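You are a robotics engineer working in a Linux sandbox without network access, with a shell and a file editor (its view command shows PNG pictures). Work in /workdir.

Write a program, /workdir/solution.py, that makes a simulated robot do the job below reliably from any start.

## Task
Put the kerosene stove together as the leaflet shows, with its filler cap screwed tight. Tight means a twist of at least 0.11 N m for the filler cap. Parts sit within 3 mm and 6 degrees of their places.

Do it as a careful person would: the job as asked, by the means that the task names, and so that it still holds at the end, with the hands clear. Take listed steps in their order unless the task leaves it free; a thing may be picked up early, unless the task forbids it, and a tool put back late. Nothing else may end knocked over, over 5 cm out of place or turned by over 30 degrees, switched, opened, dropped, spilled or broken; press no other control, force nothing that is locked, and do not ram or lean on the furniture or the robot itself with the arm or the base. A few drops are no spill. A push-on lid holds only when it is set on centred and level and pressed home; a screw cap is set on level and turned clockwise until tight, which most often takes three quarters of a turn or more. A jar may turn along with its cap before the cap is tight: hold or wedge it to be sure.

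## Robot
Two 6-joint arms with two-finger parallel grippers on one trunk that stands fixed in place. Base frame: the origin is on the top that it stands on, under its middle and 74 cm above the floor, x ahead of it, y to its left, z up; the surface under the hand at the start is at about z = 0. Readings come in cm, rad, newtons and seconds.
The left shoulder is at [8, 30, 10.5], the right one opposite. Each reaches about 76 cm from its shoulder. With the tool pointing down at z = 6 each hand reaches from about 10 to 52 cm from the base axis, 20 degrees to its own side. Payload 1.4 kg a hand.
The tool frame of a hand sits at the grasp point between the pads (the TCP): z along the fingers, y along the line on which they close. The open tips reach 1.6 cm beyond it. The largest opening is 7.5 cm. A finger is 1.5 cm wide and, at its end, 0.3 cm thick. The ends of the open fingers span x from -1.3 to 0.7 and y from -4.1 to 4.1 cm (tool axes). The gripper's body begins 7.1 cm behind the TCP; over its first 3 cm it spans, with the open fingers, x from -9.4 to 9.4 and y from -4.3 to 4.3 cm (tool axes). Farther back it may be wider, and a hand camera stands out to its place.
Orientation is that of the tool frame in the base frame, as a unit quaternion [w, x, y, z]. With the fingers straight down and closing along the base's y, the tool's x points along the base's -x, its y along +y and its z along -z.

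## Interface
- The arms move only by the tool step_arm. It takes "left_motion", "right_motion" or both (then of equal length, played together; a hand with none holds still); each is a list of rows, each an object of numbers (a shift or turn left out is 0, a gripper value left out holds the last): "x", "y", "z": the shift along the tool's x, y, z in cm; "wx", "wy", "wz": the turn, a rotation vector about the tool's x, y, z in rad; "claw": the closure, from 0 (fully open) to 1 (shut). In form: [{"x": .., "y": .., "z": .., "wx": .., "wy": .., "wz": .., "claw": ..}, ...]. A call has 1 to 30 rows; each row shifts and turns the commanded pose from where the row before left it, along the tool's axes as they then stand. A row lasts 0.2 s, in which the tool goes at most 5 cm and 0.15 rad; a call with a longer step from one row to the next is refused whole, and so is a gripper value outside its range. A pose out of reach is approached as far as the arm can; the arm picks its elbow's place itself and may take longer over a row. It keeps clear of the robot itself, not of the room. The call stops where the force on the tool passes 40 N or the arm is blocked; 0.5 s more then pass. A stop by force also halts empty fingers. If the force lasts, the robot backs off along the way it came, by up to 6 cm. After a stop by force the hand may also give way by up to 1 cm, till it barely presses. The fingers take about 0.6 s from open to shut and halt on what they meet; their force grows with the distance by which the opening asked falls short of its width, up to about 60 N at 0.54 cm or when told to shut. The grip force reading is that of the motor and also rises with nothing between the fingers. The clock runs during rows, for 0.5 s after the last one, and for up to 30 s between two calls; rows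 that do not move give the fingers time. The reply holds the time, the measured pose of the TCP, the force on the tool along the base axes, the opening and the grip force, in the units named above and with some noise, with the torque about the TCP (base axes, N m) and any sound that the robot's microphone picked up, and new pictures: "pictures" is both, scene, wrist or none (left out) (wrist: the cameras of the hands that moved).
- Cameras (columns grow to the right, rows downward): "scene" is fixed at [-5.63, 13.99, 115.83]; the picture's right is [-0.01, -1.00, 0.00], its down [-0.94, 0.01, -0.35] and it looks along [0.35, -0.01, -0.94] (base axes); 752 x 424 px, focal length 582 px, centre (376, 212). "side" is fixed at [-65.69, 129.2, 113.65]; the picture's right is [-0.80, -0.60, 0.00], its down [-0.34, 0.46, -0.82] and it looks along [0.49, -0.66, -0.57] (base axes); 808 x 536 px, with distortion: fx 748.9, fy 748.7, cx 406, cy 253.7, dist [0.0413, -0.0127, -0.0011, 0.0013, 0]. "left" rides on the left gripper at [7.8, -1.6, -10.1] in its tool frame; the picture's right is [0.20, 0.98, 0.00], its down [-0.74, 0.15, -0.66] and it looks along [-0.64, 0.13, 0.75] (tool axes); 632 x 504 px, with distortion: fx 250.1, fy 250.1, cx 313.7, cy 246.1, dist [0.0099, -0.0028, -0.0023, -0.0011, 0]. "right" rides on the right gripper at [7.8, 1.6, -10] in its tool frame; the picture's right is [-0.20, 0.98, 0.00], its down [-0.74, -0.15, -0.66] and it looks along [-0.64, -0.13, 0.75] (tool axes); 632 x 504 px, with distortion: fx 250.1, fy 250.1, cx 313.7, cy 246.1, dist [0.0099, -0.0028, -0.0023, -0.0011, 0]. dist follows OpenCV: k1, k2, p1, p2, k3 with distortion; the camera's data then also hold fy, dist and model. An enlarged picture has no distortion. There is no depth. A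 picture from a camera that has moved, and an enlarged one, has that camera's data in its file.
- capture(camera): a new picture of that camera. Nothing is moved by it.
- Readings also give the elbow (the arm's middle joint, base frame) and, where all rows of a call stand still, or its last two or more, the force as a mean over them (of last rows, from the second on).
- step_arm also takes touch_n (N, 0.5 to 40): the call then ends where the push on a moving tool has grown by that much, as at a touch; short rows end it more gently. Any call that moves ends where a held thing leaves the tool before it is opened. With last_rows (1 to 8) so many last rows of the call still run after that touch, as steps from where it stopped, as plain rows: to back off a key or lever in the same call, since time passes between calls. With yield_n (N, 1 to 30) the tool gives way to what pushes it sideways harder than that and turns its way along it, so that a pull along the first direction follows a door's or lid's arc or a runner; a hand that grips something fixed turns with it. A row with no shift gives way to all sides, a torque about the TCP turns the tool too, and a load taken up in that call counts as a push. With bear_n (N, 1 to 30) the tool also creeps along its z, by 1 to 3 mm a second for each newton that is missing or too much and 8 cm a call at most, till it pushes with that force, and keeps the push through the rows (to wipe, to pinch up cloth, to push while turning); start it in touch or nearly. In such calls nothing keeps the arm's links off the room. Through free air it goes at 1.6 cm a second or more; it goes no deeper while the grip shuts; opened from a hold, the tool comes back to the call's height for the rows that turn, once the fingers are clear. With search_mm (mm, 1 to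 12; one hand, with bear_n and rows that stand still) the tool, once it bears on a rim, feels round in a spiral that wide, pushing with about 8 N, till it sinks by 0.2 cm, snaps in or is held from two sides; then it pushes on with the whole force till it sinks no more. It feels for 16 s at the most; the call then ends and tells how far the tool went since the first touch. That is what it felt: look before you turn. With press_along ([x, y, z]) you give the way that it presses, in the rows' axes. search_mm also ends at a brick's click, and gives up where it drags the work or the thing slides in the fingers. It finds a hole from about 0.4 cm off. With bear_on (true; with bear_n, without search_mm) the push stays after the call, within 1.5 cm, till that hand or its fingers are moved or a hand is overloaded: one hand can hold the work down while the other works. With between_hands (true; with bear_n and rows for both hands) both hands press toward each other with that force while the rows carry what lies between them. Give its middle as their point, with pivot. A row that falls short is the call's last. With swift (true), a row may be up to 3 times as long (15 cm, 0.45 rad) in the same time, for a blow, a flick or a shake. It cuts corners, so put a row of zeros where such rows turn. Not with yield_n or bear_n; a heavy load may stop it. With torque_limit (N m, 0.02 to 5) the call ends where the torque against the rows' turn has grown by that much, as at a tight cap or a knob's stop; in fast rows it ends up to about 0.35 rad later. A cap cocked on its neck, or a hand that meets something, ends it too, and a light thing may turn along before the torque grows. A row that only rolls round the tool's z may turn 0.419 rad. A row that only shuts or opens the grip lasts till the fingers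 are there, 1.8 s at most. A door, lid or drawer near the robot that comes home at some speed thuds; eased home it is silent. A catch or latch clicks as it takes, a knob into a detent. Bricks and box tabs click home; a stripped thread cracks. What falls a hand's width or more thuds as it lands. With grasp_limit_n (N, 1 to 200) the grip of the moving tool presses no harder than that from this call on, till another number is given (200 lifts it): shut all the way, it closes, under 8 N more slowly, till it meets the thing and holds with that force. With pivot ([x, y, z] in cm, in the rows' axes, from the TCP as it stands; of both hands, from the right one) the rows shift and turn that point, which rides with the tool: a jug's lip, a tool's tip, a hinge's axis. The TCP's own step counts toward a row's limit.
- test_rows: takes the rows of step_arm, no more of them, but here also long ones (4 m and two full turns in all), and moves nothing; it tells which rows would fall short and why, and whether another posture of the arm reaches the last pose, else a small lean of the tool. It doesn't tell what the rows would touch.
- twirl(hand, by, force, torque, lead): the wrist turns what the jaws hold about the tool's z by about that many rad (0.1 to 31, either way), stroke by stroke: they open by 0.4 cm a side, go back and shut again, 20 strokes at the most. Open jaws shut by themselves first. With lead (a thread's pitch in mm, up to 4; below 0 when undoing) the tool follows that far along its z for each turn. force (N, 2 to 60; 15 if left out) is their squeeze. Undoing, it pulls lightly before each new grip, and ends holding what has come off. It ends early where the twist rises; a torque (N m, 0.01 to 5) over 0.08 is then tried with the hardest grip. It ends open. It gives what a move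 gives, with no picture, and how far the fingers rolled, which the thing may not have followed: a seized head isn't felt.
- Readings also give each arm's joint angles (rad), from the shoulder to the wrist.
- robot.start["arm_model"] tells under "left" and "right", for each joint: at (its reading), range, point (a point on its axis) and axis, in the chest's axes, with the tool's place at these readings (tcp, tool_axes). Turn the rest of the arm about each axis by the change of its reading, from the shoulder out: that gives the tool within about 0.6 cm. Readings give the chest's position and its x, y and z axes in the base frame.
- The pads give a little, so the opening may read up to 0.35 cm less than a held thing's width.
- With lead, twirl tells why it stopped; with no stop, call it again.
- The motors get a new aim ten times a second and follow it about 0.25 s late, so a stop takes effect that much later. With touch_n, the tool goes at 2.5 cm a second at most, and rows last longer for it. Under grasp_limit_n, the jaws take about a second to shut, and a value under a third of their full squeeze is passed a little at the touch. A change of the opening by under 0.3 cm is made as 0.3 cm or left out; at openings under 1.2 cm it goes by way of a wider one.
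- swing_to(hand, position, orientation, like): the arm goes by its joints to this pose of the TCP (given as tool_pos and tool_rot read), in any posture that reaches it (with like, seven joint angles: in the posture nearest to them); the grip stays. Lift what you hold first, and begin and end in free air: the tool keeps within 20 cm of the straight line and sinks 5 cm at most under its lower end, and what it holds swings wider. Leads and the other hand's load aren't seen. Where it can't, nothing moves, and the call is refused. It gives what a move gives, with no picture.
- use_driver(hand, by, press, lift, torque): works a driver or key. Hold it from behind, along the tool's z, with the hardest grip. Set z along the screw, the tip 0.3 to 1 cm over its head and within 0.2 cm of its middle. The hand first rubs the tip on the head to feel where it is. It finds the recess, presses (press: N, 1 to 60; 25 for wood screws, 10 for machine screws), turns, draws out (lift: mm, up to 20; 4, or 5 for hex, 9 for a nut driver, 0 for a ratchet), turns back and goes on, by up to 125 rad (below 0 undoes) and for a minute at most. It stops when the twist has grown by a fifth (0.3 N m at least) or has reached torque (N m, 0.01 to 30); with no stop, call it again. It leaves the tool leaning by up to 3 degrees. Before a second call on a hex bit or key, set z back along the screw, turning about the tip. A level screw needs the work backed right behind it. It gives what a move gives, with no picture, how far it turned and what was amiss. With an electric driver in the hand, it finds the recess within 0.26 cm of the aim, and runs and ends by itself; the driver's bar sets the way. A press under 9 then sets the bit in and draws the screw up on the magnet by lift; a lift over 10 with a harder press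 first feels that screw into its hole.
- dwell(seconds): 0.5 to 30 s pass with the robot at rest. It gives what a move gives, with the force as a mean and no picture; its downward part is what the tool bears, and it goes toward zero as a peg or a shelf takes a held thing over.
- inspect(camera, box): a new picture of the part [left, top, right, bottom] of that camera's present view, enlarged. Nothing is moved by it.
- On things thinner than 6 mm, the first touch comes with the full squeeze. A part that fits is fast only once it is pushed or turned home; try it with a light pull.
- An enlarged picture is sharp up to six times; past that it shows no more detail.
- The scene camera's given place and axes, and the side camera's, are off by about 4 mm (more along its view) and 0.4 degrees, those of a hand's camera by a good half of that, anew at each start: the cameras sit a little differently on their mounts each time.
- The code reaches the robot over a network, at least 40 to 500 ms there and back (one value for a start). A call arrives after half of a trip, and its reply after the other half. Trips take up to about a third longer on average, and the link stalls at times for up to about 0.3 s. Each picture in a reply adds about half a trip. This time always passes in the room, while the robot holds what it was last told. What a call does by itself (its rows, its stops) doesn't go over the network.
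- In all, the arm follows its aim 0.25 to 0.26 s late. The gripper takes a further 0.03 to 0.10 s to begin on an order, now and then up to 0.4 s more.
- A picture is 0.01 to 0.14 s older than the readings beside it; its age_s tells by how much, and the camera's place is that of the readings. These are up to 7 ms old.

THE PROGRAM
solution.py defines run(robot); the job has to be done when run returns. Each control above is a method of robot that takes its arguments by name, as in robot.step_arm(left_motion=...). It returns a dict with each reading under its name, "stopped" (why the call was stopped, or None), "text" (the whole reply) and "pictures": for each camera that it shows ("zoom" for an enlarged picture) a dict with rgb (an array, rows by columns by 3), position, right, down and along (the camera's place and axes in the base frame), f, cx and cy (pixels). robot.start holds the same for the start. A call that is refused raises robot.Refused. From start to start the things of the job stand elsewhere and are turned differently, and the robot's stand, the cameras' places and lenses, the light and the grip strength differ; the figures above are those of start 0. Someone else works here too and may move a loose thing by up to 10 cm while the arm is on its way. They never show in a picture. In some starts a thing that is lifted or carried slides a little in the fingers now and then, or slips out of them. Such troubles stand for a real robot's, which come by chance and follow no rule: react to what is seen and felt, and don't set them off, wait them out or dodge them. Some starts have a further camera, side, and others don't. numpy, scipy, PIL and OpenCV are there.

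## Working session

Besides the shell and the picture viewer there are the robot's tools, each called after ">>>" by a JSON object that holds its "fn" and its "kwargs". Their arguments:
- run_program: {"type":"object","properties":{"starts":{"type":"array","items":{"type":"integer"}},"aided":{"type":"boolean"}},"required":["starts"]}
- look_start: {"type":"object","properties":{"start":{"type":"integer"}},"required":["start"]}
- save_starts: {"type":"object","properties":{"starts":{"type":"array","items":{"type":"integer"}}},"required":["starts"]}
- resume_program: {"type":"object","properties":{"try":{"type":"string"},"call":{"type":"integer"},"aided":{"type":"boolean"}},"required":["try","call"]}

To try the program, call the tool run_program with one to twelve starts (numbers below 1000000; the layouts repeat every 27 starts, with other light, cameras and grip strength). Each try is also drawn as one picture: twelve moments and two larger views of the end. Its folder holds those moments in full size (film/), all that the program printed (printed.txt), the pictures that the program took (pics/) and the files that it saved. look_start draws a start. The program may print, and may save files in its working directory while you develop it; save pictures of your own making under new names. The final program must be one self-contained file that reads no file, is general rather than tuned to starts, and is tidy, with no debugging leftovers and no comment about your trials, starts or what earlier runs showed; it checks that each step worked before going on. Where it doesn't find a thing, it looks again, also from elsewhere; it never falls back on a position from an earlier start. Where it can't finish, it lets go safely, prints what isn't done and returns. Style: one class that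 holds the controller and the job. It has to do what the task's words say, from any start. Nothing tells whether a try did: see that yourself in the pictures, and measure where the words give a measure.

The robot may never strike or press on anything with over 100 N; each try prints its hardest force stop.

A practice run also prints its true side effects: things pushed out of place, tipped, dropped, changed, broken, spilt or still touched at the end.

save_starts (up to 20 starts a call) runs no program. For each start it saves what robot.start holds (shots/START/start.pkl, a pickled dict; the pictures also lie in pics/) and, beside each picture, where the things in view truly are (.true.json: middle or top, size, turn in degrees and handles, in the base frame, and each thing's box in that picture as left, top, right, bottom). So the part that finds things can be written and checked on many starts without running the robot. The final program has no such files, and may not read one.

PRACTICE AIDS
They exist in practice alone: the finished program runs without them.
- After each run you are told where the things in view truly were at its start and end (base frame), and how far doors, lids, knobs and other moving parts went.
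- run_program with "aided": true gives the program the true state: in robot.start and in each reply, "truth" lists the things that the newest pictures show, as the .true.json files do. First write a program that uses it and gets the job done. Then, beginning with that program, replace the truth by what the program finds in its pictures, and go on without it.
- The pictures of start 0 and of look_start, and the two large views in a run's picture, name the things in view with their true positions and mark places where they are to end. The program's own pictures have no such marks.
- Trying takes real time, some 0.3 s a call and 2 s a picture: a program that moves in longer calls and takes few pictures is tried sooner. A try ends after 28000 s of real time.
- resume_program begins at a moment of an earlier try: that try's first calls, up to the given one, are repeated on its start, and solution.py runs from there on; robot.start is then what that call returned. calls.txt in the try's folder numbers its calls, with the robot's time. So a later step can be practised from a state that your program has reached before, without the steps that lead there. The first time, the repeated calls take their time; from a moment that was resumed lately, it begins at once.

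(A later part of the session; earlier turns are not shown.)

```bash
cd /workdir; ls w | head -120; wc -l w/src/*.py; cat solution.py | head -80; df -h /workdir | tail -1
```

```text
__pycache__
body_data.pkl
body_fit.pkl
bound.pkl
build.py
cams10.pkl
cs.py
dbg.py
dev.py
dr.py
drop_stub.py
drops.txt
e1.py
e2.py
e3.py
ed.py
ef.py
exp.py
fits.pkl
fits2.pkl
fits_012_start11.pkl
fits_012_start16.pkl
fits_012_start17.pkl
fits_012_start18.pkl
fits_012_start22.pkl
fits_012_start3.pkl
fits_012_start5.pkl
jb.py
kin.py
lay
lg.py
m0.png
m1.png
m2.png
mk.py
mont.py
moves.pkl
o1.txt
o2.txt
obs3.pkl
p1.py
p2.py
p3.py
p4.py
px.py
resume_stub.py
rp.py
rs.py
s_body.py
s_geo.py
s_survey.py
seg.sh
sim.py
smoke.py
snap.py
solution_dev.py
src
src_012
src_014
src_017
src_019
stove.py
sv.py
t1.py
t10.py
t11.py
t12.py
t13.py
t14.py
t15.py
t16.py
t17.py
t18.py
t19.py
t2.py
t20.py
t21.py
t22.py
t23.py
t24.py
t25.py
t26.py
t27.py
t28.py
t29.py
t3.py
t30.py
t31.py
t32.py
t33.py
t34.py
t35.py
t36.py
t37.py
t38.py
t39.py
t4.py
t40.py
t41.py
t42.py
t43.py
t44.py
t45.py
t46.py
t47.py
t48.py
t49.py
t5.py
t50.py
t51.py
t52.py
t53.py
t54.py
t55.py
t56.py
t57.py
t58.py
t59.py
t6.py
t60.py
   747 w/src/a_base.py
   605 w/src/b_est.py
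   154 w/src/c_motion.py
   246 w/src/d_plan.py
   399 w/src/e_job.py
  2151 total
import sys,time,traceback,os; sys.path.insert(0,'/workdir/w')
from stove import *
from px import Proxy
np.set_printoptions(suppress=True,linewidth=200)
class Dropper(StoveBuilder):
    """practice only: lets go of parts in the air, to try the recovery"""
    def set_in(self,job):
        if self.drops.get(job.thing.kind,0)>0 and not job.thing.last.any() and job.seat.parent:
            self.drops[job.thing.kind]-=1; a=job.arm; r=self.rnd
            with suppress(Trouble):
                to=(self.pose(self.tank)-self.pose(a.hand))[:2,3]; to=to/length(to)*r.uniform(1,5)
                self.glide(a,[shift(*to,r.uniform(1.5,6))@self.pose(a.hand)@turn(0,r.normal(0,.12))@turn(1,r.normal(0,.12))],free=False)
            self.note('DROP',job.thing.kind,self.pose(job.thing)[:3,3]); self.set_fingers(a,a.opening+1.5)
            raise Trouble('the held thing left the tool')
        super().set_in(job)
    def recover(self,trouble):
        self.noway=(getattr(self,'noway',0)+1)*('no way to take' in str(trouble))
        if self.noway>1: self.noway=0; raise trouble
        super().recover(trouble)
    def complete(self,parts,seats):
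        k=parts[0].kind
        if k not in self.drops: return
        try:
            if k in('wick tube','leg','support'):
                while self.drops[k]:
                    left=[p for p in parts if not p.seat and not p.last.any()]
                    if not left: break
                    try: super().complete([left[self.rnd.integers(len(left))]],seats)
                    except Trouble as t:
                        self.note('TROUBLE GIVEN UP ONE',t)
                        if any(a.held for a in self.arms): raise
                        if not any(p.last.any() and not p.seat for p in parts): break
            if k!='wick tube': super().complete(parts,seats)
        except Trouble as t:
            self.note('TROUBLE GIVEN UP',t)
            if any(a.held for a in self.arms) or k in('leg','plate','narrow sleeve'): raise
def run(robot):
    so=sys.stdout; sys.stdout=open('log.txt','w')
    import shutil; shutil.copy('/workdir/w/stove.py','stove_used.py')
    s=int(os.getcwd().split('start')[-1]); b=Dropper(Proxy(robot)); b.rnd=np.random.default_rng(s)
    b.drops=eval(open('/workdir/w/drops.txt').read())[s]
    try: b.build()
    except Exception: traceback.print_exc(file=sys.stdout); so.write('EXCEPTION\n')
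    finally: print('cpu',time.process_time()); sys.stdout.flush(); sys.stdout=so
/dev/vda        252G  6.3G   75G   8% /
```

```bash
cd /workdir/w; cat src/e_job.py
```

```text
    # ------------------------------------------------------------ looking

    def calibrate(self, arm):
        """Looks at the tank and at what stands around it from several sides to learn the arm's errors."""
        yaws = np.radians(np.arange(0, 360, 15))
        tools, costs = [], []
        for rank, landmark in enumerate((self.tank, self.plate, self.drum, self.wide, self.wick_rack)):
            if self.known(landmark) and landmark.parent is None:
                top = max(self.pose(member)[2, 3] + member.shape.height for member in self.family(landmark))
                for tilt, away in product((0.3, 0.5, 0.7, 0.9), (9, 14, 20)):
                    tools.append(shift(*self.pose(landmark)[:2, 3], top) @ turn(2, yaws) @ turn(1, np.pi - tilt) @ shift(1, 0, -away))
                    costs.append(self.strain(arm, tools[-1], (0, -4), FULL_OPENING) + 3 * np.sqrt(rank))
        postures, costs = self.posture(arm, np.vstack(tools)), np.hstack(costs)
        sightings = 0
        for opening in (6.0, 4.0, 2.0) * 3:
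            goal = postures[costs.argmin()]
            costs += 5 * np.exp(-length(np.nan_to_num(postures - goal)) ** 2 / 0.8)
            self.travel(arm, goal, opening)
            view = self.hand_view(arm)
            self.see_fingers(view, arm)
            sightings += bool(self.see_around(view, 0))
            if sightings == 3:
                self.note("errors", self.state[arm.errors] * 100, self.state[arm.foot.block] * 10, self.state[arm.camera.block] * 10)
                return
        raise Trouble(f"the {arm.side} hand's camera does not see the things")

    def survey(self, suspect=None):
        """Checks in the scene camera's picture that the loose things are where they were, and seeks the others.

        The suspect is a thing that a hand has missed; every third time, it is left to the hands to seek it.
        """
        view = self.scene_view()
        if self.table is None:
            self.learn_table(view)
        for thing in filter(self.known, self.loose):
            stands = thing.parent is None and not self.is_lying(thing)
            if thing is suspect:
                thing.failures += 1
                if not (stands and thing.failures % 3 and self.see(view, thing, 0.5, 0.2, whole=True, extras=JOGGED[:2])):
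                    self.lose(thing)
            elif stands and self.has_gone(view, thing):
                self.lose(thing)
        for thing in self.loose:
            if thing.base is None and (thing is not suspect or thing.failures % 3):
                self.find(view, thing)
                self.note("  find", thing.kind, self.known(thing) and to_step(self.pose(thing)))

    def seek(self, thing):
        """Looks for a thing with the free hands' cameras, from where it last was outwards; tells whether it was found.

        A lead that a view gives is followed up from other sides.
        """
        stations = [thing.last * (1, 1, 0.4)] * 3 * bool(thing.last.any()) + list(product((14, 32, 50), range(-50, 51, 20), (0,)))
        eyes = [self.pose(self.scene)[:3, 3]]
        for station in sorted(np.array(stations, float), key=lambda one: length(one - thing.last)):
            for _ in range(4):
                point = station if thing.lead is None else thing.lead
                arm = min(self.arms, key=lambda one: (bool(one.held), length(one.stand[:3, 3] - point)))
                with suppress(Trouble):
                    if not self.other(arm).held:
                        self.park(self.other(arm))
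                    self.travel(arm, self.viewpoint(arm, point, 0.8 if thing.kind in RODS else 1.1, eyes[-3:]))
                    view = self.hand_view(arm)
                    self.see_around(view)
                    eyes.append(self.pose(arm.camera)[:3, 3])
                    self.note("SEEK", thing.kind, point, eyes[-1] - point)
                    if self.find(view, thing):
                        return True
                if thing.lead is None:
                    break
            else:
                self.lose(thing)
        return False

    # ------------------------------------------------------------ handling parts

    def approach(self, arm, tool, opening):
        """Goes to a low pose by way of a high one, from which it checks that nothing below has been moved."""
        goal = self.posture(arm, tool)
        high = raised(self.pose(arm.foot), goal, 16 - tool[2, 3])
        if tool[2, 3] < 13 and not arm.shunned and self.gaps(arm, high[None], hand_balls(opening), [arm.body])[0] > 1:
            self.travel(arm, high, opening)
            view = self.hand_view(arm)
            for thing in self.near(view, 30):
                if self.has_gone(view, thing):
                    raise Missing(thing)
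        self.travel(arm, goal, opening)

    def sight(self, arm, thing):
        """Makes sure from close by where a part is."""
        view = self.hand_view(arm)
        holder_shows = self.see_holder(view, thing.parent)
        if not self.is_lying(thing):
            seen = self.see(view, thing, 0.35, extras=ASKEW[:2] if thing.parent else JOGGED)
        elif thing.kind in RODS:
            seen = self.see_rod(view, thing)
        else:
            seen = self.see(view, thing, 0.35, extras=JOGGED) or not self.has_gone(view, thing)
        if not seen:
            raise Missing(thing if holder_shows else self.root(thing))

    def take(self, job):
        """Looks at a part from above, grips it and lifts it clear."""
        arm, thing, grip = job.arm, job.thing, job.grip
        rise = self.rise(thing, self.pose(thing), grip)
        self.approach(arm, shift(z=rise) @ self.pose(thing) @ job.hold @ job.skew, grip.opening)
        self.sight(arm, thing)
        goal = self.pose(thing) @ job.hold @ job.skew
        try:
            self.glide(arm, [shift(z=rise - 0.8) @ goal, goal])
            self.settle(arm, arm.hand, goal, (0.03, 0.03, 0.03, 0.1, 0.1, 0.12))
        except Stopped:
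            if abs(self.miss(arm.hand, goal)[3:] / (0.35, 0.35, 0.6)).max() > 1:
                raise
        lift = self.free_height(thing, self.pose(thing))
        astray = to_step(self.pose(thing, arm.hand) @ job.hold @ job.skew)
        self.set_fingers(arm, 0)
        self.note("width", arm.opening, self.reply[arm.side + "_finger_force"], "astray", astray * 10)
        if not self.is_gripping(arm, grip):
            raise Trouble(f"the fingers missed the {thing.kind}")
        self.put(thing, arm.hand, to_pose(astray * (0, 1, 0, 1, 0, 1)) @ inverse(job.hold),
                 (0.04, 0.02, 0.06, 0.1, 0.05, 0.08) if grip.wall else
                 (0.015, 0.03, 0.015, 0.2, 0.02, 0.2) if self.is_lying(thing) else (0.008, 0.015, 0.015, 0.06, 0.02, 0.06))
        arm.held, arm.grip, thing.failures = thing, grip, 0
        self.lift(arm, lift + 0.5)
        self.note("lifted", lift, self.pose(thing)[2, 3], arm.opening)
        if not self.is_gripping(arm, grip):
            if arm.opening > 0.05:
                self.lift(arm, -0.9)
            raise Trouble(f"the {thing.kind} slid through the fingers")

    def is_gripping(self, arm, grip):
        return abs(arm.opening - grip.width) < 0.5 and arm.opening > 0.05

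    def see_holder(self, view, holder):
        """Whether a view shows a rack or the stove where it is expected; the bare table is always there."""
        if holder not in self.family(self.tank):
            self.see_around(view)
            return holder is None or any(self.see(view, holder, whole=whole, extras=JOGGED) for whole in (True, False))
        seen = [self.see(view, self.tank, 0.45, shown=0.08, extras=JOGGED[:2])]
        seen += [self.see(view, member, 0.45, shown=0.08) for member in self.family(self.tank)[1:]
                 if member.shape.radius > 2.5 or member.kind == "leg"]
        return any(seen) or self.see(view, self.tank, 0.45, shown=0.05, whole=True, extras=JOGGED)

    def above_seat(self, job, height, aside=(0, 0)):
        """The pose of a job's part at some height above its seat."""
        return shift(*aside, height) @ self.pose(job.seat.parent) @ job.target

    def aim(self, job, arm, zoom=1.0):
        """Looks at the held part and at what it goes into; tells whether the latter shows."""
        view = self.hand_view(arm, self.above_seat(job, job.seat.depth + 1.5)[:3, 3], zoom)
        if not self.is_gripping(job.arm, job.arm.grip):
            raise Trouble(f"the {job.thing.kind} slipped out of the fingers")
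        seen = self.see_holder(view, job.seat.parent)
        if not self.see(view, job.thing, 0.3, extras=SLID):
            self.note("HELD NOT SEEN")
        return seen

    def watch(self, job):
        """Has the free hand look from the side at the held part and at what it goes into; tells whether the latter shows."""
        free, mouth = self.other(job.arm), self.above_seat(job, job.seat.depth + 0.3)[:3, 3]
        self.travel(free, self.viewpoint(free, mouth, 0.6, [self.pose(job.arm.camera)[:3, 3]], [job.thing]))
        self.note("WATCH", self.pose(free.camera)[:3, 3] - mouth)
        far = length(self.pose(free.camera)[:3, 3] - mouth)
        self.loosen(job.thing, SLID[1] / 2)
        seen = self.aim(job, free, far / 18)
        if seen and job.thing.shape.radius < 2.5:
            self.aim(job, free, far / 7)
        self.park(free)
        return seen

    def lower(self, job, aside, slack):
        """Lowers the lined-up part slowly and in stages; tells whether it went in all the way."""
        arm, thing, depth = job.arm, job.thing, job.seat.depth
        for height in [*np.arange(depth - 0.8, -0.1, -0.9), -0.25]:
            loose = slack * (2.5, 2.5, 1, 0.6, 0.6, 0.4) if height > depth - 1.2 else slack
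            self.nudge(arm, thing, self.above_seat(job, height, aside), loose, 0.05, free=False, bearing=height > -0.2)
            self.note("dip" if height > depth - 1.2 else "down", self.miss(thing, self.above_seat(job, max(height, 0))) * 10, "F", self.reply[arm.side + "_force"])
            if self.miss(thing, self.above_seat(job, max(height, 0)))[5] < -0.42:
                return False
        return True

    def set_in(self, job):
        """Carries the held part over its seat, lines it up and lowers it in."""
        arm, thing, depth = job.arm, job.thing, job.seat.depth

        def tool(height):
            return self.above_seat(job, height) @ self.pose(arm.hand, thing)

        lift = max(self.free_height(thing, self.above_seat(job, 0)), depth + 1.5)
        self.travel(arm, raised(self.pose(arm.foot), self.posture(arm, tool(depth + 1.5)), lift - depth - 1.5))
        if not (self.aim(job, arm) or self.watch(job)):
            raise Missing(self.root(job.seat.parent))
        if not np.isfinite(self.strain(arm, tool(0)[None], (0, depth + 0.5), arm.opening, [thing])):
            raise Trouble(f"the {thing.kind} cannot be set in as it is held")
        self.glide(arm, [tool(max(lift - 1.5, depth + 1.2)), tool(depth + 0.5)])
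        small = thing.shape.radius < 2.5
        fine = 0.07 if small else 0.1
        slack = np.array([0.015, 0.015, {"plate": 0.008, "support": 0.02}.get(thing.kind, 0.3), fine, fine, 0.25])
        sight = np.arctan2(*(tool(0) - self.pose(arm.camera))[1::-1, 3])
        for attempt, aside in enumerate([(0, 0)] * 4 + [polar(0.2, sight + k * np.pi / 2) for k in (2, 0, 1, 3)]):
            seen = self.aim(job, arm, 1 + small)
            if attempt in (2, 4) or (attempt == 1 and not seen) or (attempt == 0 and job.grip.rough and depth):
                self.watch(job)
            self.settle(arm, thing, self.above_seat(job, depth + 0.4, aside), slack)
            if self.lower(job, aside, slack):
                return
            self.lift(arm, self.miss(thing, self.above_seat(job, depth + 0.6))[5])
        raise Trouble(f"the {thing.kind} does not go in")

    def let_go(self, job):
        """Opens the fingers, draws back and checks that the part sits as it should."""
        arm, thing, seat = job.arm, job.thing, job.seat
        felt = -self.miss(thing, self.above_seat(job, 0))[5]
        self.set_fingers(arm, job.grip.release)
        arm.held = None
        self.put(thing, seat.parent, job.target, (0.02, 0.02, 0.02, 0.05, 0.05, 0.1) if seat.parent else ON_TABLE)
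        self.lift(arm, self.rise(thing, self.pose(thing), job.grip))
        view = self.hand_view(arm)
        self.see_holder(view, seat.parent)
        seen = self.see(view, thing, 0.35, extras=ASKEW)
        self.note("seated", to_step(inverse(job.target) @ self.pose(thing, seat.parent)) * 10, "felt", felt * 10, seen)
        if seat.parent and not self.sits(thing, job.target):
            raise Trouble(f"the {thing.kind} does not sit in its place")

    def screw(self, job):
        """Turns the cap clockwise, stroke by stroke, until it resists three times running."""
        arm, cap, grip = job.arm, self.cap, job.grip
        height = CAP_LOOSE

        def tool(yaw, rise=0.0):
            return self.pose(self.tank) @ shift(*FILLER, height + rise) @ turn(2, yaw) @ grip.pose

        def yaw_now(near):
            across = self.pose(arm.hand, self.tank)[:2, 1]
            return near + (np.arctan2(-across[0], across[1]) - near + np.pi) % (2 * np.pi) - np.pi

        across = grip.pose[:2, 1]
        grip = Record(**{**vars(grip), "pose": turn(2, -np.arctan2(-across[0], across[1])) @ grip.pose})
        start = yaw_now(0)
        offsets = np.radians(np.arange(0, 181, 10))
        usable = [np.cumprod(self.strain(arm, tool(start + sign * offsets), (0,), grip.release, [cap]) < 8).sum()
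                  for sign in (-1, 1)]
        low = start - offsets[max(usable[0] - 1, 1)]
        high = min(start + offsets[max(usable[1] - 1, 0)], low + np.pi)
        self.note("stroke", np.degrees([low, start, high]))
        turned, stops = 0.0, []
        while turned < 25:
            while start > low + 0.15:
                try:
                    self.glide(arm, [tool(yaw, -0.15) for yaw in np.linspace(start, low, int((start - low) / 0.3) + 2)[1:]],
                               0.5, free=False, bearing=False, torque_limit=0.2)
                    turned, start = turned + start - low, low
                except Stopped as stop:
                    if "torque" not in str(stop):
                        raise
                    turned, start = turned + start - yaw_now(start), yaw_now(start)
                    stops.append(turned)
                self.note("turn", turned, stops, "miss", self.miss(arm.hand, tool(start)) * 10, "F", self.reply[arm.side + "_force"], "T", self.reply[arm.side + "_wrist_torque"], arm.opening)
                if len(stops) > 2 and stops[-1] - stops[-3] < 0.3:
                    job.target = shift(*FILLER, CAP_TIGHT)
                    return
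            self.set_fingers(arm, grip.release)
            arm.held = None
            self.put(cap, self.tank, shift(*FILLER, height), (0.03, 0.03, 0, 0.04, 0.04, 0.2))
            start = high
            self.glide(arm, [tool(yaw) for yaw in np.linspace(low, high, 12)[1:]], 0.85)
            view = self.hand_view(arm)
            self.see(view, self.tank, extras=JOGGED[:2])
            self.see(view, cap)
            height = self.pose(cap, self.tank)[2, 3]
            self.note("cap", to_step(shift(*np.negative(FILLER)) @ self.pose(cap, self.tank)), to_step(self.pose(self.tank)))
            self.settle(arm, arm.hand, tool(high), (0.02, 0.02, 0.2, 0.08, 0.08, 0.12))
            self.set_fingers(arm, 0)
        raise Trouble("the cap does not get tight")

    def mount(self, things, seats):
        """Brings one of the things into one of the seats, or to a spot on the way there."""
        job = self.plan(things, seats)
        final = job.seat in seats
        self.note("=====", job.thing.kind, job.arm.side, job.cost, "tilt", job.grip.tilt, "w", job.grip.width, "t", self.reply["t"], "" if final else f"RELAY {job.target[:2, 3]}")
        for arm in self.arms:
            if arm is not job.arm:
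                self.park(arm)
        if not job.arm.held:
            self.take(job)
        self.set_in(job)
        if job.thing is self.cap and final:
            self.screw(job)
        self.let_go(job)
        if final:
            job.thing.seat = job.seat
        elif job.thing.kind in RODS and self.is_lying(job.thing):
            self.lose(job.thing)
        for arm in self.arms:
            arm.shunned = []
        for thing in self.loose:
            thing.failures = 0

    def withdraw(self, arm):
        """Takes an arm out of the way; one that holds a part stays over the table."""
        aside = np.r_[0.35 * PARKED[arm.side][0], TUCKED[1:]] if arm.held else PARKED[arm.side]
        for _ in range(3):
            with suppress(Trouble):
                self.lift(arm, 4)
            with suppress(Trouble):
                return self.travel(arm, aside + self.offsets(arm))

    def recover(self, trouble):
        """Draws the arms back, keeping what they still hold, and looks where things are now."""
        for arm in self.arms:
            if self.is_parked(arm):
                continue
            self.hand_view(arm)
            arm.shunned.append(self.true_joints(arm))
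            if arm.held and ("left the tool" in str(trouble) or not self.is_gripping(arm, arm.grip)):
                self.lose(arm.held)
                arm.held = None
            if arm.held:
                arm.held.failures += 1
            else:
                with suppress(Trouble):
                    self.set_fingers(arm, arm.opening + 1.2)
            self.withdraw(arm)
        self.survey(trouble.thing if isinstance(trouble, Missing) else None)

    # ------------------------------------------------------------ the job

    def leaflet_steps(self):
        """The leaflet's steps: the parts of each, and the seats that they go into."""
        middle = np.eye(4)
        return [([self.cap], [make_seat(self.tank, shift(*FILLER), NECK_TOP, CAP_LOOSE)]),
                (self.wicks, [make_seat(self.tank, shift(*at), BURNER_TOP, TANK_TOP) for at in WICK_HOLES]),
                ([self.drum], [make_seat(self.tank, middle, 9.41, BURNER_FLOOR)]),
                ([self.wide], [make_seat(self.tank, middle, 9.38, BURNER_FLOOR)]),
                ([self.narrow], [make_seat(self.tank, middle, 9.64, BURNER_FLOOR)]),
                ([self.spreader], [make_seat(self.narrow, middle, 11.4, 10.35)]),
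                (self.legs, [make_seat(self.tank, shift(*at), SOCKET_TOP, TANK_TOP) for at in SOCKETS]),
                ([self.plate], [make_seat(self.tank, middle, TANK_TOP + 14.9, TANK_TOP + 13.45)]),
                (self.supports, [make_seat(self.plate, slot, 1.26, 0.5) for slot in SLOTS])]

    def prepare(self):
        """Finds the things and learns the arms' errors."""
        for arm in self.arms:
            self.unfold(arm)
        self.survey()
        for arm in self.arms:
            with suppress(Trouble):
                self.calibrate(arm)
            self.park(arm)
        if not all(map(self.known, self.things)):
            self.survey()
        for thing in self.loose:
            if thing.base is None:
                self.seek(thing)

    def complete(self, parts, seats):
        """Carries out one of the leaflet's steps, and mends what goes wrong in it."""
        for _ in range(2 * len(parts) + 9):
            for thing in map(self.root, [seats[0].parent, *parts]):
                if not self.known(thing) and not self.seek(thing):
                    raise Trouble(f"the {thing.kind} is nowhere to be seen")
            things = [part for part in parts if part.seat is None]
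            if not things:
                return
            try:
                self.mount(things, self.free_seats(things[0]))
            except Trouble as trouble:
                self.note("TROUBLE", trouble)
                self.recover(trouble)
        raise Trouble(f"the {parts[0].kind} could not be put in place")

    def finish(self):
        """Puts down what is still held, parks the arms and tells what is not done."""
        for arm in self.arms:
            for _ in range(3):
                with suppress(Trouble):
                    if arm.held:
                        arm.shunned.append(self.true_joints(arm))
                        self.mount([arm.held], [])
            if not arm.held and not self.is_parked(arm):
                self.withdraw(arm)
        undone = [part.kind for parts, _ in self.steps for part in parts if part.seat is None]
        print("Not in place: " + ", ".join(undone) if undone else "The stove is put together.")

    def build(self):
        try:
            self.prepare()
            for parts, seats in self.steps:
                self.complete(parts, seats)
        except Trouble as trouble:
            print(f"Stopped, as {trouble}.")
        finally:
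            self.finish()


def run(robot):
    StoveBuilder(robot).build()
```

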